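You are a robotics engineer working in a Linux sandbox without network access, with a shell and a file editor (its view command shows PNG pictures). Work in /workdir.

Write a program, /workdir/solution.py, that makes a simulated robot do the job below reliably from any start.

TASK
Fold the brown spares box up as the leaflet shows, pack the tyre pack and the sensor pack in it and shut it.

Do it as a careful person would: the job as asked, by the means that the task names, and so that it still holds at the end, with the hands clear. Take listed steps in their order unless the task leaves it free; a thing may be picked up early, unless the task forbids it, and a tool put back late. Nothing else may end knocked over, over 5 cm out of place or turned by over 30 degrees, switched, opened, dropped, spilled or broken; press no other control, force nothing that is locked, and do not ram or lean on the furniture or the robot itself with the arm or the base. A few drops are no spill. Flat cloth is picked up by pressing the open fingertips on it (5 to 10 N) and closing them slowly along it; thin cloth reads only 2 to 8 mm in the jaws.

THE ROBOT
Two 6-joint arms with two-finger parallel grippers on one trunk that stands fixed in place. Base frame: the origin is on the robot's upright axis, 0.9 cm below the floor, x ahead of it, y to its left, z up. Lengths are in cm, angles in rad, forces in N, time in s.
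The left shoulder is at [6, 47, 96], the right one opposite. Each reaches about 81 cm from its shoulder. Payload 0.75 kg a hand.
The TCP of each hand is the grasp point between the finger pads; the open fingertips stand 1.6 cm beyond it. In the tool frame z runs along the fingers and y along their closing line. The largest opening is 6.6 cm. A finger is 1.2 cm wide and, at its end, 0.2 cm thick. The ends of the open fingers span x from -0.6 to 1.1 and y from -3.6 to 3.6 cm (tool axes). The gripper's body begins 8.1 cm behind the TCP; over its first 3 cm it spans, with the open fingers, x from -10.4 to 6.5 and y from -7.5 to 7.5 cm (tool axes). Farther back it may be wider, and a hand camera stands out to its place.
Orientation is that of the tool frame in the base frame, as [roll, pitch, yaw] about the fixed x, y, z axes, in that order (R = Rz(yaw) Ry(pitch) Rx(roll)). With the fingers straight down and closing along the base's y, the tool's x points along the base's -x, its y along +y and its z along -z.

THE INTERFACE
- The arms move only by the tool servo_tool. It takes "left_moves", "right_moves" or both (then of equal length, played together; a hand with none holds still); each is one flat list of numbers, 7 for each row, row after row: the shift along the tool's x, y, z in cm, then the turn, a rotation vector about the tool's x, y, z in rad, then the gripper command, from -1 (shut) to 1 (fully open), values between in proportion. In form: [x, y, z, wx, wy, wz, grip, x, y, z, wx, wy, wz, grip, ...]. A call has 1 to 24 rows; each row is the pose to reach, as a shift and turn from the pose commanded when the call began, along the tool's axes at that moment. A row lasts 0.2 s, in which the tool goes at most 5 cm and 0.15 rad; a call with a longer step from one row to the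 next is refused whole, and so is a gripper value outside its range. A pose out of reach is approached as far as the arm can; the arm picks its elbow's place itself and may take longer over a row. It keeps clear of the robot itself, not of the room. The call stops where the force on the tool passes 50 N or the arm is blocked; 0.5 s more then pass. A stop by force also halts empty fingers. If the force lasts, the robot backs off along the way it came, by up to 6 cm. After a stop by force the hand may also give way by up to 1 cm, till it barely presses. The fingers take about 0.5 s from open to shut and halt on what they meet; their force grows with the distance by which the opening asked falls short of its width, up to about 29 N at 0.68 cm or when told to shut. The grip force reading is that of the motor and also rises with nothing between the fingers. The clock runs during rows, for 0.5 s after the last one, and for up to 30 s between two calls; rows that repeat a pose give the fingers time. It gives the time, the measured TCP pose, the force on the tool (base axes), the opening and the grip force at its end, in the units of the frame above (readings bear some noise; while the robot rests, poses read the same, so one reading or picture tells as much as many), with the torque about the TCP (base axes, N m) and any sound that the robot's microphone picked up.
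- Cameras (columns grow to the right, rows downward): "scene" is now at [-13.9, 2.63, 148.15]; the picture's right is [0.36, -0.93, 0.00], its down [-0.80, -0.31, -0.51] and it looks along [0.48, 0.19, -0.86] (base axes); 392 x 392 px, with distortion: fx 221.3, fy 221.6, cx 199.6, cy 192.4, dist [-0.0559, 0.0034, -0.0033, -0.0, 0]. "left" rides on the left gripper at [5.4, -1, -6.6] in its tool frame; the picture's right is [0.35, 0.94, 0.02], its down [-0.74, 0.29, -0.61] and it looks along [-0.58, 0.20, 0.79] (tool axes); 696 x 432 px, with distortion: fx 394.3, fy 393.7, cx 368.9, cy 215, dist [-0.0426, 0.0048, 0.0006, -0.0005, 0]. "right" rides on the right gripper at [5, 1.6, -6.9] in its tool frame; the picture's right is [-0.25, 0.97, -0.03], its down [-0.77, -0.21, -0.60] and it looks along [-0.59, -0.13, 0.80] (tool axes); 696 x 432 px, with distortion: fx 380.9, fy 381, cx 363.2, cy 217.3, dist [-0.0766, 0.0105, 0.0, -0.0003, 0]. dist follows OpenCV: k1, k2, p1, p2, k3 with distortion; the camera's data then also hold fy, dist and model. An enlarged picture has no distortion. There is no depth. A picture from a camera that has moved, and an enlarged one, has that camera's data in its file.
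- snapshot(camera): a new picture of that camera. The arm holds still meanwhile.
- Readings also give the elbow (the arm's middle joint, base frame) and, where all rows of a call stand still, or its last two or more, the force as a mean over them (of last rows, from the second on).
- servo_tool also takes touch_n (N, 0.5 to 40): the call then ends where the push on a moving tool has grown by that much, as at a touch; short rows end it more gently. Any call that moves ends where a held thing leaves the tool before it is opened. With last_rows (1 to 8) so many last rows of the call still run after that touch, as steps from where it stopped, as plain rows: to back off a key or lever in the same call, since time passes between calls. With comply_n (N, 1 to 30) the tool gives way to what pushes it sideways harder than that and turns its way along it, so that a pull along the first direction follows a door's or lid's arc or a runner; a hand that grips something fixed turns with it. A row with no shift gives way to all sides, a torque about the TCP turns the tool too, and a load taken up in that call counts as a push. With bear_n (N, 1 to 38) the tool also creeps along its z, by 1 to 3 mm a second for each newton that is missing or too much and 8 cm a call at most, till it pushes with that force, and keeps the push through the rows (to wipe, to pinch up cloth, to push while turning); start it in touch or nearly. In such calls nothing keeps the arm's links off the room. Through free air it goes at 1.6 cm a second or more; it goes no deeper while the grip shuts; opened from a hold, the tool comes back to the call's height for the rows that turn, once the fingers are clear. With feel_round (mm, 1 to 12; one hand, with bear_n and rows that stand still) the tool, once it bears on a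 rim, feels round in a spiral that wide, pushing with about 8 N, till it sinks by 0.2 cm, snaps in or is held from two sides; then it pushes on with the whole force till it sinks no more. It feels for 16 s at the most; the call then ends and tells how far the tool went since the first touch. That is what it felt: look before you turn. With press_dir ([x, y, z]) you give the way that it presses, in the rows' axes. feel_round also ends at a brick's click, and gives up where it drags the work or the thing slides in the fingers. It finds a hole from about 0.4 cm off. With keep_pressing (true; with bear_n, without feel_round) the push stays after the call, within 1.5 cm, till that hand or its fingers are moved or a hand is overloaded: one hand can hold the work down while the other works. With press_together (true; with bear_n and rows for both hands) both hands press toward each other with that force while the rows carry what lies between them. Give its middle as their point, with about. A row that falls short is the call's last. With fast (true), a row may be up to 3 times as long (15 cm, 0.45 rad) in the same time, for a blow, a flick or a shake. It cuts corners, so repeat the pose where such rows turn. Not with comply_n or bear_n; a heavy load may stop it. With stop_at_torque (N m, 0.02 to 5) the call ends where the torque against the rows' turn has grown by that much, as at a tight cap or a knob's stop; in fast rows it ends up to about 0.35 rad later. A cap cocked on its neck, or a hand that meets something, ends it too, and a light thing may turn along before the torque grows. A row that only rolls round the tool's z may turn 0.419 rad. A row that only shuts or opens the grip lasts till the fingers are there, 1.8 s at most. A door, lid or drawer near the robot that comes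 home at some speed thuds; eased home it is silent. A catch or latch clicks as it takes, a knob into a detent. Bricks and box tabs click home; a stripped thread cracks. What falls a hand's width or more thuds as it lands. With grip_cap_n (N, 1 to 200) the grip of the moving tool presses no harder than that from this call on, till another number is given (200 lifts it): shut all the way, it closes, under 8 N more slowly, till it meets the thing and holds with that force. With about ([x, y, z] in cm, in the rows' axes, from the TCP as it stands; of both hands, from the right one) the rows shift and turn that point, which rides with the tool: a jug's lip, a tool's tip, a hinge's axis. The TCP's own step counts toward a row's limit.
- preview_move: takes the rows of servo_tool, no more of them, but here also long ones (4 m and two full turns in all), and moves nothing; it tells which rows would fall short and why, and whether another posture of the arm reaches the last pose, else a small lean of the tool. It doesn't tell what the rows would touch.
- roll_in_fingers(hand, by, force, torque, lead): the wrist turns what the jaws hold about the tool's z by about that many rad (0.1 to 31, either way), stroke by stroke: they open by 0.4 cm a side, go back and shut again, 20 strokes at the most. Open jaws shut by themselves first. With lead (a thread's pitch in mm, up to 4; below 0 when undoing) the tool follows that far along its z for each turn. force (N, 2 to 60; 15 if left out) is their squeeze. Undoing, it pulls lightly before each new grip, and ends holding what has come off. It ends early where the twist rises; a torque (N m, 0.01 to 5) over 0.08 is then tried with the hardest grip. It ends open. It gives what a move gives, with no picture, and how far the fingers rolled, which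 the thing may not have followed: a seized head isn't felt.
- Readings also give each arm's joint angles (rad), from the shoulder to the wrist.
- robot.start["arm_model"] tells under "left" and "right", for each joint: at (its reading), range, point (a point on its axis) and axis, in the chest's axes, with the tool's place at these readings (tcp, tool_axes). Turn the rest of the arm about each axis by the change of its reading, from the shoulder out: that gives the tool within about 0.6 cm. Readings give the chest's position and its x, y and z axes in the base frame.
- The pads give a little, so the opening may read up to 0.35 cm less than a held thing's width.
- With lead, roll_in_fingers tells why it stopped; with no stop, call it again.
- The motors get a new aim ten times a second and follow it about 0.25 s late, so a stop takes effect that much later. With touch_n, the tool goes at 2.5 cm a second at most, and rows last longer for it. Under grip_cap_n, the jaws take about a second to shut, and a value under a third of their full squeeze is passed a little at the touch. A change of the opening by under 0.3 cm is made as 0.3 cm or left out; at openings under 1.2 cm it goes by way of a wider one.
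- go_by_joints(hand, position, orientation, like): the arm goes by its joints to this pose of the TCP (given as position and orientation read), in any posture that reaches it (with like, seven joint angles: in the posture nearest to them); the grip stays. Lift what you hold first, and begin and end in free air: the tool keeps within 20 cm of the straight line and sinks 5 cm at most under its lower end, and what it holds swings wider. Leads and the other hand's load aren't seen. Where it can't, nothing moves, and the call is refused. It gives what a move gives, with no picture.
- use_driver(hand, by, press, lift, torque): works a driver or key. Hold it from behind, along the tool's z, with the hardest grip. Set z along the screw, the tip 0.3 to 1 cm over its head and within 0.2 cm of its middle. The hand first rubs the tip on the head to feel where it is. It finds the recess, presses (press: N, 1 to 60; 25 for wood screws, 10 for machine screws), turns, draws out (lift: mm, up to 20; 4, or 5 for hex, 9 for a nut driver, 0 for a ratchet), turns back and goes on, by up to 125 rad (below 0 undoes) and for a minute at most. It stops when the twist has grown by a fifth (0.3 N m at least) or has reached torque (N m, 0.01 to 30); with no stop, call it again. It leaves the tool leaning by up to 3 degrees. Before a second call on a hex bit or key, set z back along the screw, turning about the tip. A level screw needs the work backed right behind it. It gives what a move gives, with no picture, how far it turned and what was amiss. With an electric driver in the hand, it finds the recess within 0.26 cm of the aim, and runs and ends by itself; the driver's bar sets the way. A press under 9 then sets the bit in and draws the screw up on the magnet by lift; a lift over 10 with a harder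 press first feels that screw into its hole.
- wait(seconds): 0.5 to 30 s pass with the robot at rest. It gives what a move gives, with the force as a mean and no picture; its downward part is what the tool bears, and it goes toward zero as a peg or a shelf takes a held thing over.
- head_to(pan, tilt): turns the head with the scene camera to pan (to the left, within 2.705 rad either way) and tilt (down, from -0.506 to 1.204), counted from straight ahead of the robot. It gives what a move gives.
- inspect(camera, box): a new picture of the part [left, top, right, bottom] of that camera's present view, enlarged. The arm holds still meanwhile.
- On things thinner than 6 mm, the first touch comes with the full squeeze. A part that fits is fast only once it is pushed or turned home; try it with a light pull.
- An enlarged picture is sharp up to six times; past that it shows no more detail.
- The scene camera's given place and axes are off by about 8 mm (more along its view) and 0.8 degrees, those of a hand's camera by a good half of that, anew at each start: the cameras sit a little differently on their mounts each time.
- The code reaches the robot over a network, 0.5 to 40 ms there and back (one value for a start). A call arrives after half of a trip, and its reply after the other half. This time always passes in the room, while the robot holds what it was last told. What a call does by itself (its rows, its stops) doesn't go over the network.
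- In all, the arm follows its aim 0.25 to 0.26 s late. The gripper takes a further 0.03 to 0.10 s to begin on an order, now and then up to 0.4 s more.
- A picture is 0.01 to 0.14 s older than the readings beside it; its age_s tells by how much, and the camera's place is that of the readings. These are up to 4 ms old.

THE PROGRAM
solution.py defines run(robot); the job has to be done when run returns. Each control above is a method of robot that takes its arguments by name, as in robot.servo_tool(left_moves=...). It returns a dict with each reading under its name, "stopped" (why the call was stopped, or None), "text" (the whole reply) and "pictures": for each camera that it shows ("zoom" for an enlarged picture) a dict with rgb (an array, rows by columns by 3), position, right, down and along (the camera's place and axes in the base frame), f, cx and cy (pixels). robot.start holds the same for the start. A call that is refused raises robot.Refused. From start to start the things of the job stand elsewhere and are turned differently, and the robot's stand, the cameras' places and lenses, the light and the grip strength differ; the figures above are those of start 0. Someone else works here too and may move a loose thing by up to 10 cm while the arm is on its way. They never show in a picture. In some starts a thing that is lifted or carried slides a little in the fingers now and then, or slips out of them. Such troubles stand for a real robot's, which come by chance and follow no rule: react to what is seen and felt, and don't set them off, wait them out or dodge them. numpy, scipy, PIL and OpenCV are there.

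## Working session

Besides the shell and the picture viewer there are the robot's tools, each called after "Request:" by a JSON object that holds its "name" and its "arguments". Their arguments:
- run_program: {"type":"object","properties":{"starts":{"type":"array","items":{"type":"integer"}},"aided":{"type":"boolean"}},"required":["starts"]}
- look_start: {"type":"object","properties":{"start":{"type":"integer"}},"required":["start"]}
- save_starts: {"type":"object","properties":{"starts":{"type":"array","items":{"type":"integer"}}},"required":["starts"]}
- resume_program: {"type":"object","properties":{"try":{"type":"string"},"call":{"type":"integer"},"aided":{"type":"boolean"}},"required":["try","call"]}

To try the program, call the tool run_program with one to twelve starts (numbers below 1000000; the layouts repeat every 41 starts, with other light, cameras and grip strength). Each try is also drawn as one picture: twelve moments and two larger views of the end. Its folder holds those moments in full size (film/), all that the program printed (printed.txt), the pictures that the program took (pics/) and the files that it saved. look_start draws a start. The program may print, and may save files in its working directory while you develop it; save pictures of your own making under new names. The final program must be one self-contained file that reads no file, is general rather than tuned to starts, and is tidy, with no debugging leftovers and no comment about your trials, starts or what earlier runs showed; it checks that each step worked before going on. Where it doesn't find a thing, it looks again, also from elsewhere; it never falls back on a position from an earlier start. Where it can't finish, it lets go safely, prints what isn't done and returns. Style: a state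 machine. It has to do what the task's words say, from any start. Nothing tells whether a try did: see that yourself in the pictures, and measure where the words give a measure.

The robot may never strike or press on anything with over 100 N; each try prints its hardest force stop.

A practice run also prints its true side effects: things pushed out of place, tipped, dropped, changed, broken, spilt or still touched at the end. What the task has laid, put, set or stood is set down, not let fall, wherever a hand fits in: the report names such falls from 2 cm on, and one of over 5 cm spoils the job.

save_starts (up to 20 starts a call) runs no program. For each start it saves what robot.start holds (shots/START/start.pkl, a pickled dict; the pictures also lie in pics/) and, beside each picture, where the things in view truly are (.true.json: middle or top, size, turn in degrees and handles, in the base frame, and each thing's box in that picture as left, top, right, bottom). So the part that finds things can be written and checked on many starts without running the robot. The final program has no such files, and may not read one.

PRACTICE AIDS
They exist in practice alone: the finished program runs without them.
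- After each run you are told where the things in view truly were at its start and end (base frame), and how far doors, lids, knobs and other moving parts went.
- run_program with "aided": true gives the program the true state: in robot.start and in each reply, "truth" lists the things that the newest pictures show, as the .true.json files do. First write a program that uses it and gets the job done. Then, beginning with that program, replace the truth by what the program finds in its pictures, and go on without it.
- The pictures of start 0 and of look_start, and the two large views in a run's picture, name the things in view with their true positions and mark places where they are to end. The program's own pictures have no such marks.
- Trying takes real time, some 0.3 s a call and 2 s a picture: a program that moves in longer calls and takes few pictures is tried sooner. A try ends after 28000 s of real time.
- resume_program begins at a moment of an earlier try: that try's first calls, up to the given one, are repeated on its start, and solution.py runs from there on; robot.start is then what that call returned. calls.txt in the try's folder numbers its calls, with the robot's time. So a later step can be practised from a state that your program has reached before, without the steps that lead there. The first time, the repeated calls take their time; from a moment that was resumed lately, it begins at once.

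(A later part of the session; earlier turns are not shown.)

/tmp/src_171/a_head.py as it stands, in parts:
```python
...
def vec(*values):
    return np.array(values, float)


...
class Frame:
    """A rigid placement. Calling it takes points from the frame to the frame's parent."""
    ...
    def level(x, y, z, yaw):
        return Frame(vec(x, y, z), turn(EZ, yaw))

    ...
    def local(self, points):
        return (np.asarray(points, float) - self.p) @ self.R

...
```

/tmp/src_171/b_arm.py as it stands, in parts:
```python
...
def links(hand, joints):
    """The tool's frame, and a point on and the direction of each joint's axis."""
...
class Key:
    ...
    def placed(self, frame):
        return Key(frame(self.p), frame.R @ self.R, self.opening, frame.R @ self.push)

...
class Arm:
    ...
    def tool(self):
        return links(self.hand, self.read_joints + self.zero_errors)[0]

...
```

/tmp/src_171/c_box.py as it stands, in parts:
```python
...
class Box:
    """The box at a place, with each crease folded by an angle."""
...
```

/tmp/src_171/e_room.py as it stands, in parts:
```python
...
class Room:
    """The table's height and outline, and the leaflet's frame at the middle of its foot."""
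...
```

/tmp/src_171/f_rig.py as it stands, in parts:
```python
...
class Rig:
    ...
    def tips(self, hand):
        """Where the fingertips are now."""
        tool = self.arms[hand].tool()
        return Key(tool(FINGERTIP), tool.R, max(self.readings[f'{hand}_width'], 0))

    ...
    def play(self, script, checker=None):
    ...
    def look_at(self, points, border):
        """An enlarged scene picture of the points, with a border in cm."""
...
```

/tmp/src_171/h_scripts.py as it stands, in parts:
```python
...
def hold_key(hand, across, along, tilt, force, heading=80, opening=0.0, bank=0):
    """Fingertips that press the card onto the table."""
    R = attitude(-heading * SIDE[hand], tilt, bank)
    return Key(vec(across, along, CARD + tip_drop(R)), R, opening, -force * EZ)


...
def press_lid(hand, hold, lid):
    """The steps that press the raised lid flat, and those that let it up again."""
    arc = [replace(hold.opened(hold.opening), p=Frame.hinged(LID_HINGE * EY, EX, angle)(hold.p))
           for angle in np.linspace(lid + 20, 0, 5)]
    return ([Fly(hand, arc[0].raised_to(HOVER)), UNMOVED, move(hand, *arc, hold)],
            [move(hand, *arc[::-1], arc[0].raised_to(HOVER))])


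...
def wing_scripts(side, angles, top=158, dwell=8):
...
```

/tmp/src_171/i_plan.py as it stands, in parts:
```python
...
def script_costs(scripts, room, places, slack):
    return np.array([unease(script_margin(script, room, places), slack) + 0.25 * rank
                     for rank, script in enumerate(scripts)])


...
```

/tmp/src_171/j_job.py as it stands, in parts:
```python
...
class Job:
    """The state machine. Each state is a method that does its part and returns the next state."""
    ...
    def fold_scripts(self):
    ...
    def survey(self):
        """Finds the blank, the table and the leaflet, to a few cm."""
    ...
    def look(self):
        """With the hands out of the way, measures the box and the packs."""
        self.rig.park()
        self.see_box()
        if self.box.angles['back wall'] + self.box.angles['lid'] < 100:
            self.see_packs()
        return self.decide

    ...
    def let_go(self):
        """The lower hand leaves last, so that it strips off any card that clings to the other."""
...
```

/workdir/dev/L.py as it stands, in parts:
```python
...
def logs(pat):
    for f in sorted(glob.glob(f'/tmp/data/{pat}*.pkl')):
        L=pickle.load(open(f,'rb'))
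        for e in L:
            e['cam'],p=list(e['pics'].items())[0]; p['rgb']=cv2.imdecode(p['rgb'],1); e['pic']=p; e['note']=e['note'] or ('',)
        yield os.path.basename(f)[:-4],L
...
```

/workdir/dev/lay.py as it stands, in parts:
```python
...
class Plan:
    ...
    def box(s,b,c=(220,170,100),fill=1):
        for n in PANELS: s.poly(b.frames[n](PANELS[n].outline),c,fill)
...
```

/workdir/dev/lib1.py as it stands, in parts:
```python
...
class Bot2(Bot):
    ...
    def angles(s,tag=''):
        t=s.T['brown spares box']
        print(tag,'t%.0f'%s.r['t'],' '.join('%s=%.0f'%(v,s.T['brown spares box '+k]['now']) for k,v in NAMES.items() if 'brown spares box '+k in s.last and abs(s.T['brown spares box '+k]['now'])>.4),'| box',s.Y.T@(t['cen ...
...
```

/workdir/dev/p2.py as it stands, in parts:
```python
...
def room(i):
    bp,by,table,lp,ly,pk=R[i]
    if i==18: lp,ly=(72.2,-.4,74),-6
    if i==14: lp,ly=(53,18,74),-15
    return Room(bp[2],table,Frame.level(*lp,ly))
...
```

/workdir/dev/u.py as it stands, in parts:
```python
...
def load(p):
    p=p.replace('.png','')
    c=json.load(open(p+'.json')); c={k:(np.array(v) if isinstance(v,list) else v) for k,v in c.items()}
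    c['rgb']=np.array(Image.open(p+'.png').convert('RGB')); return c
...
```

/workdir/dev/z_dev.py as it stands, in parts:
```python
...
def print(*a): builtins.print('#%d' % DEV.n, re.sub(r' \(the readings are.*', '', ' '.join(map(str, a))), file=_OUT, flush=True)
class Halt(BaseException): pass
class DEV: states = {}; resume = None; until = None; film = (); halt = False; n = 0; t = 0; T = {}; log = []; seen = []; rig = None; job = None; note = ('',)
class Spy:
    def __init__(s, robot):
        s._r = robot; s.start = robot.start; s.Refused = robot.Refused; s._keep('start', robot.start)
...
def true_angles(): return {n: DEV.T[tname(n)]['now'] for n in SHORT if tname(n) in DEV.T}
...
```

```bash
cd /workdir && cat > dev/x9.py <<'E'

def main(robot):
    job = Job(robot); DEV.state = ''; job.tries['survey'] = 1
    job.survey(); job.look(); rig = job.rig
    for across, along, tilt, heading in DEV.cases:
        hold = hold_key('right', across, along, tilt, 22, heading); b = job.box.place
        down, up = press_lid('right', hold, job.box.angles['lid'])
        try:
            rig.play(placed([down[0], down[2]], b), job); r = rig.readings; DEV.note = ('film', ''); rig.look_at(b(vec(0, 10, 4)[None]), 14); T = true_angles()
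            print(across, along, tilt, heading, 'tip', b.local(rig.tips('right').p).round(2), 'F', (vec(*r['right_force']) @ b.R).round(), 'M', (vec(*r['right_moment']) @ b.R).round(1), T['near back ear'], T['far back ear'], T['lid'])
            rig.play(placed(up, b), job)
        except Trouble as t: print(t); job.let_go()
    job.look()
E
dev/rs 171_start33 616 "DEV.cases=[(4,17,31,80),(4,17,40,80),(4,17,31,80),(4,17.6,40,80),(4,16.4,40,80),(4,17.6,31,80),(4,16.4,31,80),(3.4,17,31,80),(4.6,17,31,80)]" x9.py
python3 - <<'E'
import sys; sys.path.insert(0,'/workdir/dev')
from why import *
for run,n in (('171_start33',618),('171_start33',633),('162_start84',595),('162_start84',639)):
    for nm,L in logs(run):
        for e in L:
            if e['n']==n:
                r=e['readings']; b=Frame.level(*e['box'][0],e['box'][1]); j=np.delete(r['right_joint angles'],2)+e['cal']['right'][0]; tool=links('right',j)[0]
                print(run,n,e['note'][:2],'tilt %.0f'%np.degrees(np.arccos(-tool.R[2,2])),{k[17:]:v['now'] for k,v in e['T'].items() if 'back ear' in k or k.endswith(' lid')})
E
```

```text
/workdir/runs/171_start33
171_start33 618 ('check_box_unmoved', 'near wing') tilt 31 {'left back ear': 77.1, 'right back ear': 91.6, 'lid': 8.2}
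171_start33 633 ('check_box_unmoved', 'near wing') tilt 31 {'left back ear': 77.1, 'right back ear': 91.6, 'lid': 5.2}
162_start84 595 ('check_box_unmoved', 'near wing') tilt 31 {'right back ear': 91.2, 'lid': 6.2, 'left back ear': 80.2}
162_start84 639 ('check_box_unmoved', 'near wing') tilt 31 {'right back ear': 91.1, 'lid': 6.9, 'left back ear': 96.0}
```

Request:
{"name": "resume_program", "arguments": {"try": "171_start33", "call": 616, "aided": true}}

```text
start 33: the program ran to its end; ended at 1217 s after 51 calls; force stops 4, the hardest at 67 N; side effects: none; picture: runs/172_start33/film.png
truly, at the start (base frame, cm): brown spares box middle [30.8, 6.4, 74.4], turned -22.0 degrees; tyre pack middle [42.6, -20.2, 75.3], turned 65.0 degrees; brown spares box inside top [30.9, 6.5, 74.6], turned -22.0 degrees; sensor pack middle [45.6, -6.7, 75.1], turned -146.0 degrees; brown spares box right front ear middle [37.2, -8.2, 74.4], turned to -0.0 degrees (shut 90.0, open 0.0); brown spares box back wall middle [35.0, 16.9, 74.4], turned to -0.0 degrees (shut 90.0, open 0.0); brown spares box inner wall middle [24.5, -9.6, 74.4], turned to -0.0 degrees (shut 90.0, open 0.0); brown spares box left back ear middle [24.5, 21.0, 74.4], turned to 0.0 degrees (shut 90.0, open 0.0); brown spares box right back ear middle [45.5, 12.7, 74.4], turned to 0.0 degrees (shut 90.0, open 0.0); brown spares box left side middle [20.3, 10.6, 74.4], turned to -0.0 degrees (shut 90.0, open 0.0); brown spares box wall top middle [25.6, -6.9, 74.4], turned to -0.0 degrees (shut 90.0, open 0.0); brown spares box right side middle [41.4, 2.2, 74.4], turned to -0.0 degrees (shut 90.0, open 0.0); brown spares box lid middle [39.0, 27.0, 74.4], turned to 0.0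 degrees (shut 90.0, open 0.0); brown spares box front wall middle [26.7, -4.1, 74.4], turned to -0.0 degrees (shut 90.0, open 0.0); brown spares box left lid wing middle [29.6, 31.1, 74.4], turned to 0.0 degrees (shut 90.0, open 0.0); brown spares box right lid wing middle [48.7, 23.5, 74.4], turned to 0.0 degrees (shut 90.0, open 0.0)
truly, at the end (base frame, cm): brown spares box middle [41.6, -9.9, 74.4], turned 8.0 degrees; tyre pack middle [49.5, -35.8, 75.3], turned 15.0 degrees; brown spares box inside top [41.6, -9.7, 74.6], turned 8.0 degrees; sensor pack middle [38.8, -38.5, 75.1], turned -165.0 degrees; brown spares box left front ear middle [32.4, -21.9, 76.9], turned to -37.1 degrees (shut 90.0, open 0.0); brown spares box lid flap middle [37.4, 22.2, 76.3], turned to 1.5 degrees (shut 90.0, open 0.0); brown spares box inner wall middle [43.1, -21.4, 80.2], turned to 67.2 degrees (shut 90.0, open 0.0); brown spares box wall top middle [43.3, -22.9, 77.9], turned to 26.4 degrees (shut 90.0, open 0.0); brown spares box front wall middle [43.0, -20.6, 76.0], turned to 36.4 degrees (shut 90.0, open 0.0); brown spares box right front ear middle [48.8, -17.9, 77.4], turned to 80.3 degrees (shut 90.0, open 0.0)
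truly, parts that move: brown spares box right front ear turns from 90 (shut) to 0 (open) degrees: -0 at the start, -12.9 to 145.3 on the way, 80.3 at the end; brown spares box back wall turns from 90 (shut) to 0 (open) degrees: -0 at the start, -0.5 to 25.6 on the way, 1.3 at the end; brown spares box inner wall turns from 90 (shut) to 0 (open) degrees: -0 at the start, -0 to 127.1 on the way, 67.2 at the end; brown spares box left back ear turns from 90 (shut) to 0 (open) degrees: 0 at the start, -55.8 to 153.3 on the way, 78.2 at the end; brown spares box right back ear turns from 90 (shut) to 0 (open) degrees: 0 at the start, -12.9 to 158 on the way, 93.8 at the end; brown spares box left side turns from 90 (shut) to 0 (open) degrees: -0 at the start, -0 to 153.9 on the way, 83.5 at the end; brown spares box wall top turns from 90 (shut) to 0 (open) degrees: -0 at the start, -0.1 to 62.3 on the way, 26.4 at the end; brown spares box right side turns from 90 (shut) to 0 (open) degrees: -0 at the start, -0.1 to 140.9 on the way, 83.9 at the end
```

```bash
cd /workdir && dev/o 1
```

```text
== 172_start33
#625 4 17 31 80 tip [ 3.99 16.91  0.5 ] F [ 4.  4. 23.] M [0.1 0.2 0.1] 78.2 93.8 0.0
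#630 4 17 40 80 tip [ 3.99 16.84  0.71] F [-1. -1. 23.] M [ 0.4 -0.2 -0.1] 78.2 93.8 0.1
#635 4 17 31 80 tip [ 3.97 16.87  0.53] F [ 4.  2. 24.] M [0.1 0.3 0.1] 78.2 93.8 0.1
#639 4 17.6 40 80 tip [ 3.9  17.56  0.68] F [ 3.  1. 25.] M [0.2 0.3 0.1] 78.2 93.8 0.1
#644 4 16.4 40 80 tip [ 4.05 16.38  0.73] F [ 1.  1. 27.] M [ 0.1 -0.  -0.2] 78.2 93.8 0.1
#648 4 17.6 31 80 tip [ 3.98 17.48  0.53] F [-2. -3. 24.] M [ 0.1  0.1 -0.1] 78.2 93.8 0.0
#653 4 16.4 31 80 tip [ 3.97 16.34  0.62] F [-10. -10.  25.] M [ 0.4 -0.1 -0.2] 78.2 93.8 0.1
#658 3.4 17 31 80 tip [ 3.34 16.86  0.6 ] F [-3. -3. 25.] M [ 0.3  0.  -0.1] 78.2 93.8 0.1
#662 4.6 17 31 80 tip [ 4.58 16.92  0.61] F [-1. -1. 25.] M [ 0.2  0.1 -0.1] 78.2 93.8 0.1
#667 sim 1216 real 88 cpu 17
```

```bash
cd /workdir && cat > dev/x9.py <<'E'

def main(robot):
    job = Job(robot); DEV.state = ''; job.tries['survey'] = 1
    job.survey(); job.look(); rig = job.rig
    job.fold_name = 'near wing'; print(job.box.angles['near wing'], true_angles()['near wing'])
    S = job.fold_scripts(); print(script_costs(S, rig.room, [Frame.level(37.6, -7.7, rig.room.height, -6), job.box.place], 0).T)
    DEV.state = 'fold'; DEV.film = ('near wing',); DEV.rows = 3; DEV.only = 'left'; DEV.view = [[-16, 8, 0], [10, 32, 10]]
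    job.play(placed(S[DEV.k], job.box.place))
E
dev/rs 171_start33 616 "DEV.k=0" x9.py; python3 - <<'E'
import sys; sys.path.insert(0,'/workdir/dev')
from why import *
import pickle
for run,n in (('171_start33',616),('171_start33',631),('162_start84',593),('162_start84',637)):
    d=pickle.loads(pickle.load(open(f'/tmp/data/{run}.st','rb'))[n]); room=Room(*d['room'][:2],Frame(*d['room'][2])); box=Box(Frame(*d['box'][0]),d['box'][1])
    print(run,n,script_costs(list(wing_scripts('near',box.angles)),room,[box.place],0).T.round(1),{k:round(box.angles[k]) for k in ('near wing','lid','flap','back wall')},{k[17:]:v['now'] for k,v in d['T'].items() if 'wing' in k or k.endswith(' lid') or 'flap' in k},d['creasing']['wing'])
E
```

```text
/workdir/runs/171_start33
171_start33 616 [[0.2 0.2 0.7 0.8 1.2 1.2]] {'near wing': 10, 'lid': 7, 'flap': 2, 'back wall': -4} {'lid': 8.2, 'left lid wing': 12.9, 'right lid wing': 93.4, 'lid flap': -0.6} {'least': 88, 'aim': 98, 'top': np.float64(162.71428571428572), 'dwell': np.float64(8.0)}
171_start33 631 [[0.1 0.2 0.6 0.8 1.1 1.2]] {'near wing': 39, 'lid': 7, 'flap': 2, 'back wall': -3} {'lid': 5.2, 'left lid wing': 44.9, 'right lid wing': 93.4, 'lid flap': -0.5} {'least': 88, 'aim': 98, 'top': np.float64(162.71428571428572), 'dwell': np.float64(8.0)}
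162_start84 593 [[1.2 1.9 0.9 1.9 1.  1.6]] {'near wing': 10, 'lid': 5, 'flap': 4, 'back wall': -1} {'lid': 6.2, 'right lid wing': 96.1, 'lid flap': 1.1, 'left lid wing': 12.5} {'least': 88, 'aim': 98, 'top': np.float64(159.42857142857144), 'dwell': np.float64(8.0)}
162_start84 637 [[0.2 0.6 0.5 0.9 1.  1.2]] {'near wing': 42, 'lid': 5, 'flap': 4, 'back wall': -1} {'lid': 6.9, 'right lid wing': 96.1, 'lid flap': 1.1, 'left lid wing': 44.7} {'least': 88, 'aim': 98, 'top': np.float64(159.42857142857144), 'dwell': np.float64(8.0)}
```

Request:
{"name": "resume_program", "arguments": {"try": "171_start33", "call": 616, "aided": true}}

```text
start 33: the program ran to its end; ended at 1162 s after 51 calls; force stops 0; side effects: none; picture: runs/173_start33/film.png
truly, at the start (base frame, cm): brown spares box middle [30.8, 6.4, 74.4], turned -22.0 degrees; tyre pack middle [42.6, -20.2, 75.3], turned 65.0 degrees; brown spares box inside top [30.9, 6.5, 74.6], turned -22.0 degrees; sensor pack middle [45.6, -6.7, 75.1], turned -146.0 degrees; brown spares box right front ear middle [37.2, -8.2, 74.4], turned to -0.0 degrees (shut 90.0, open 0.0); brown spares box back wall middle [35.0, 16.9, 74.4], turned to -0.0 degrees (shut 90.0, open 0.0); brown spares box inner wall middle [24.5, -9.6, 74.4], turned to -0.0 degrees (shut 90.0, open 0.0); brown spares box left back ear middle [24.5, 21.0, 74.4], turned to 0.0 degrees (shut 90.0, open 0.0); brown spares box right back ear middle [45.5, 12.7, 74.4], turned to 0.0 degrees (shut 90.0, open 0.0); brown spares box left side middle [20.3, 10.6, 74.4], turned to -0.0 degrees (shut 90.0, open 0.0); brown spares box wall top middle [25.6, -6.9, 74.4], turned to -0.0 degrees (shut 90.0, open 0.0); brown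 spares box right side middle [41.4, 2.2, 74.4], turned to -0.0 degrees (shut 90.0, open 0.0); brown spares box lid middle [39.0, 27.0, 74.4], turned to 0.0 degrees (shut 90.0, open 0.0); brown spares box front wall middle [26.7, -4.1, 74.4], turned to -0.0 degrees (shut 90.0, open 0.0); brown spares box left lid wing middle [29.6, 31.1, 74.4], turned to 0.0 degrees (shut 90.0, open 0.0); brown spares box right lid wing middle [48.7, 23.5, 74.4], turned to 0.0 degrees (shut 90.0, open 0.0)
truly, at the end (base frame, cm): brown spares box middle [41.5, -9.9, 74.4], turned 6.0 degrees; tyre pack middle [49.5, -35.8, 75.3], turned 15.0 degrees; brown spares box inside top [41.5, -9.7, 74.6], turned 6.0 degrees; sensor pack middle [38.8, -38.5, 75.1], turned -165.0 degrees; brown spares box left lid wing middle [31.1, 11.3, 77.6], turned to 96.3 degrees (shut 90.0, open 0.0); brown spares box right lid wing middle [46.9, 13.1, 77.6], turned to 98.9 degrees (shut 90.0, open 0.0); brown spares box right back ear middle [46.6, -1.1, 77.4], turned to 93.8 degrees (shut 90.0, open 0.0); brown spares box lid middle [39.1, 12.1, 75.5], turned to 3.9 degrees (shut 90.0, open 0.0); brown spares box back wall middle [40.3, 1.4, 74.5], turned to 2.4 degrees (shut 90.0, open 0.0); brown spares box left back ear middle [34.5, -1.6, 77.4], turned to 78.2 degrees (shut 90.0, open 0.0); brown spares box lid flap middle [38.0, 22.3, 76.7], turned to 1.5 degrees (shut 90.0, open 0.0); brown spares box right side middle [50.4, -8.9, 77.1], turned to 83.9 degrees (shut 90.0, open 0.0); brown spares box left side middle [32.6, -10.8, 77.1], turned to 83.5 degrees (shut 90.0, open 0.0); brown spares box right front ear middle [48.5, -18.0, 77.4], turned to 80.3 degrees (shut 90.0, open 0.0);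 brown spares box inner wall middle [42.7, -21.4, 80.2], turned to 67.2 degrees (shut 90.0, open 0.0); brown spares box front wall middle [42.7, -20.6, 76.0], turned to 36.0 degrees (shut 90.0, open 0.0)
truly, parts that move: brown spares box right front ear turns from 90 (shut) to 0 (open) degrees: -0 at the start, -0 to 80.3 on the way, 80.3 at the end; brown spares box back wall turns from 90 (shut) to 0 (open) degrees: -0 at the start, -0 to 2.6 on the way, 2.4 at the end; brown spares box inner wall turns from 90 (shut) to 0 (open) degrees: -0 at the start, -0 to 67.2 on the way, 67.2 at the end; brown spares box left back ear turns from 90 (shut) to 0 (open) degrees: 0 at the start, 0 to 78.2 on the way, 78.2 at the end; brown spares box right back ear turns from 90 (shut) to 0 (open) degrees: 0 at the start, 0 to 93.8 on the way, 93.8 at the end; brown spares box left side turns from 90 (shut) to 0 (open) degrees: -0 at the start, -0 to 83.5 on the way, 83.5 at the end; brown spares box wall top turns from 90 (shut) to 0 (open) degrees: -0 at the start, -0 to 26.4 on the way, 26.4 at the end; brown spares box right side turns from 90 (shut) to 0 (open) degrees: -0 at the start, -0 to 83.9 on the way, 83.9 at the end
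```

```bash
cd /workdir && dev/o 1
```

```text
== 173_start33
#622 10.3 15.2
#622 [[0.21 0.25 0.71 0.75 1.21 1.25]
 [2.6  1.84 3.1  1.81 3.6  1.88]]
#633     fS=84 nB=78 nF=-37 fF=80 FW=36 WT=26 IW=67 nW=15 fW=99 BW=2 LID=0 moved[-0.1 -0.3  0.6] l d[-0.2 -0.   3.7] F[ 1 -1  3]
#635     l d[-0.  -0.1 -0.1] F[-2  5  4]
#637     l d[-0.  -0.1 -0.1] F[-3  6  3]
#639     nW=13 l d[-7.5 -0.2 -1.2] F[-14   9  10] r d[ 0.1 -0.   0. ] F[-4 -8 25] w0.0
#641     nW=21 l d[-7.3 -0.2 -0.6] F[-10   1  -4] r d[ 0.1 -0.   0.1] F[ 0 -2 22] w0.0
#643     nW=38 l d[-6.7 -0.3  0.6] F[-12   4  -3] r d[0. 0. 0.] F[12 11 21] w0.0
#645     nW=52 l d[-5.9 -0.3  1.3] F[-21  14  11] r d[ 0.1 -0.   0. ] F[13 11 20] w0.0
#647     nW=105 l d[-2.5 -0.5  1.9] F[-11   2   3] r d[ 0.1 -0.   0. ] F[11 10 22] w0.0
#649     nW=126 l d[-1.3 -0.5  1.4] F[-9  1  6] r d[0.1 0.  0.1] F[-3 -3 23] w0.0
#651     nW=151 l d[-0.4 -0.4  0.4] F[-9  0  5] r d[ 0.1 -0.   0. ] F[12 11 21] w0.0
#653     nW=161 l d[-0.1 -0.3 -0.2] F[-7  0  8] r d[ 0.1 -0.   0. ] F[13 12 21] w0.0
#656     nW=131 l d[ 4.4  0.1 -6.5] F[ 5 -6 -5]
#658     nW=97 l d[ 1.2  0.1 -6.4] F[ 7 -7 -5]
#660     l d[-0.1 -0.2 -3.9] F[ 1  1 -7]
#667 sim 1162 real 59 cpu 15
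```

```bash
cd /workdir && dev/mk && python3 dev/lint.py | head -6 && grep -c "DEV\|truth\|open(" solution.py; cp solution.py /tmp/solution_174.py
```

```text
unused arg roll_scripts angles
unused arg wall_top_scripts angles
unused arg back_wall_scripts angles
unused arg shut_scripts angles
2589 lines; >110: [] 110
['# How far each soft joint gives: per N m of weight, per N m of push, and to its own friction.', "# Outer corners of the gripper's body and the wrist, in tool axes from the fingertips.", '# Glare bleaches the card, so what is very bright counts as warm, too.', "# Summed over an area, this gives the drop in warmth across the area's outline.", '# -- what is known', '# -- states', '# -- parts of the states', '# -- checks within scripts']
0
```

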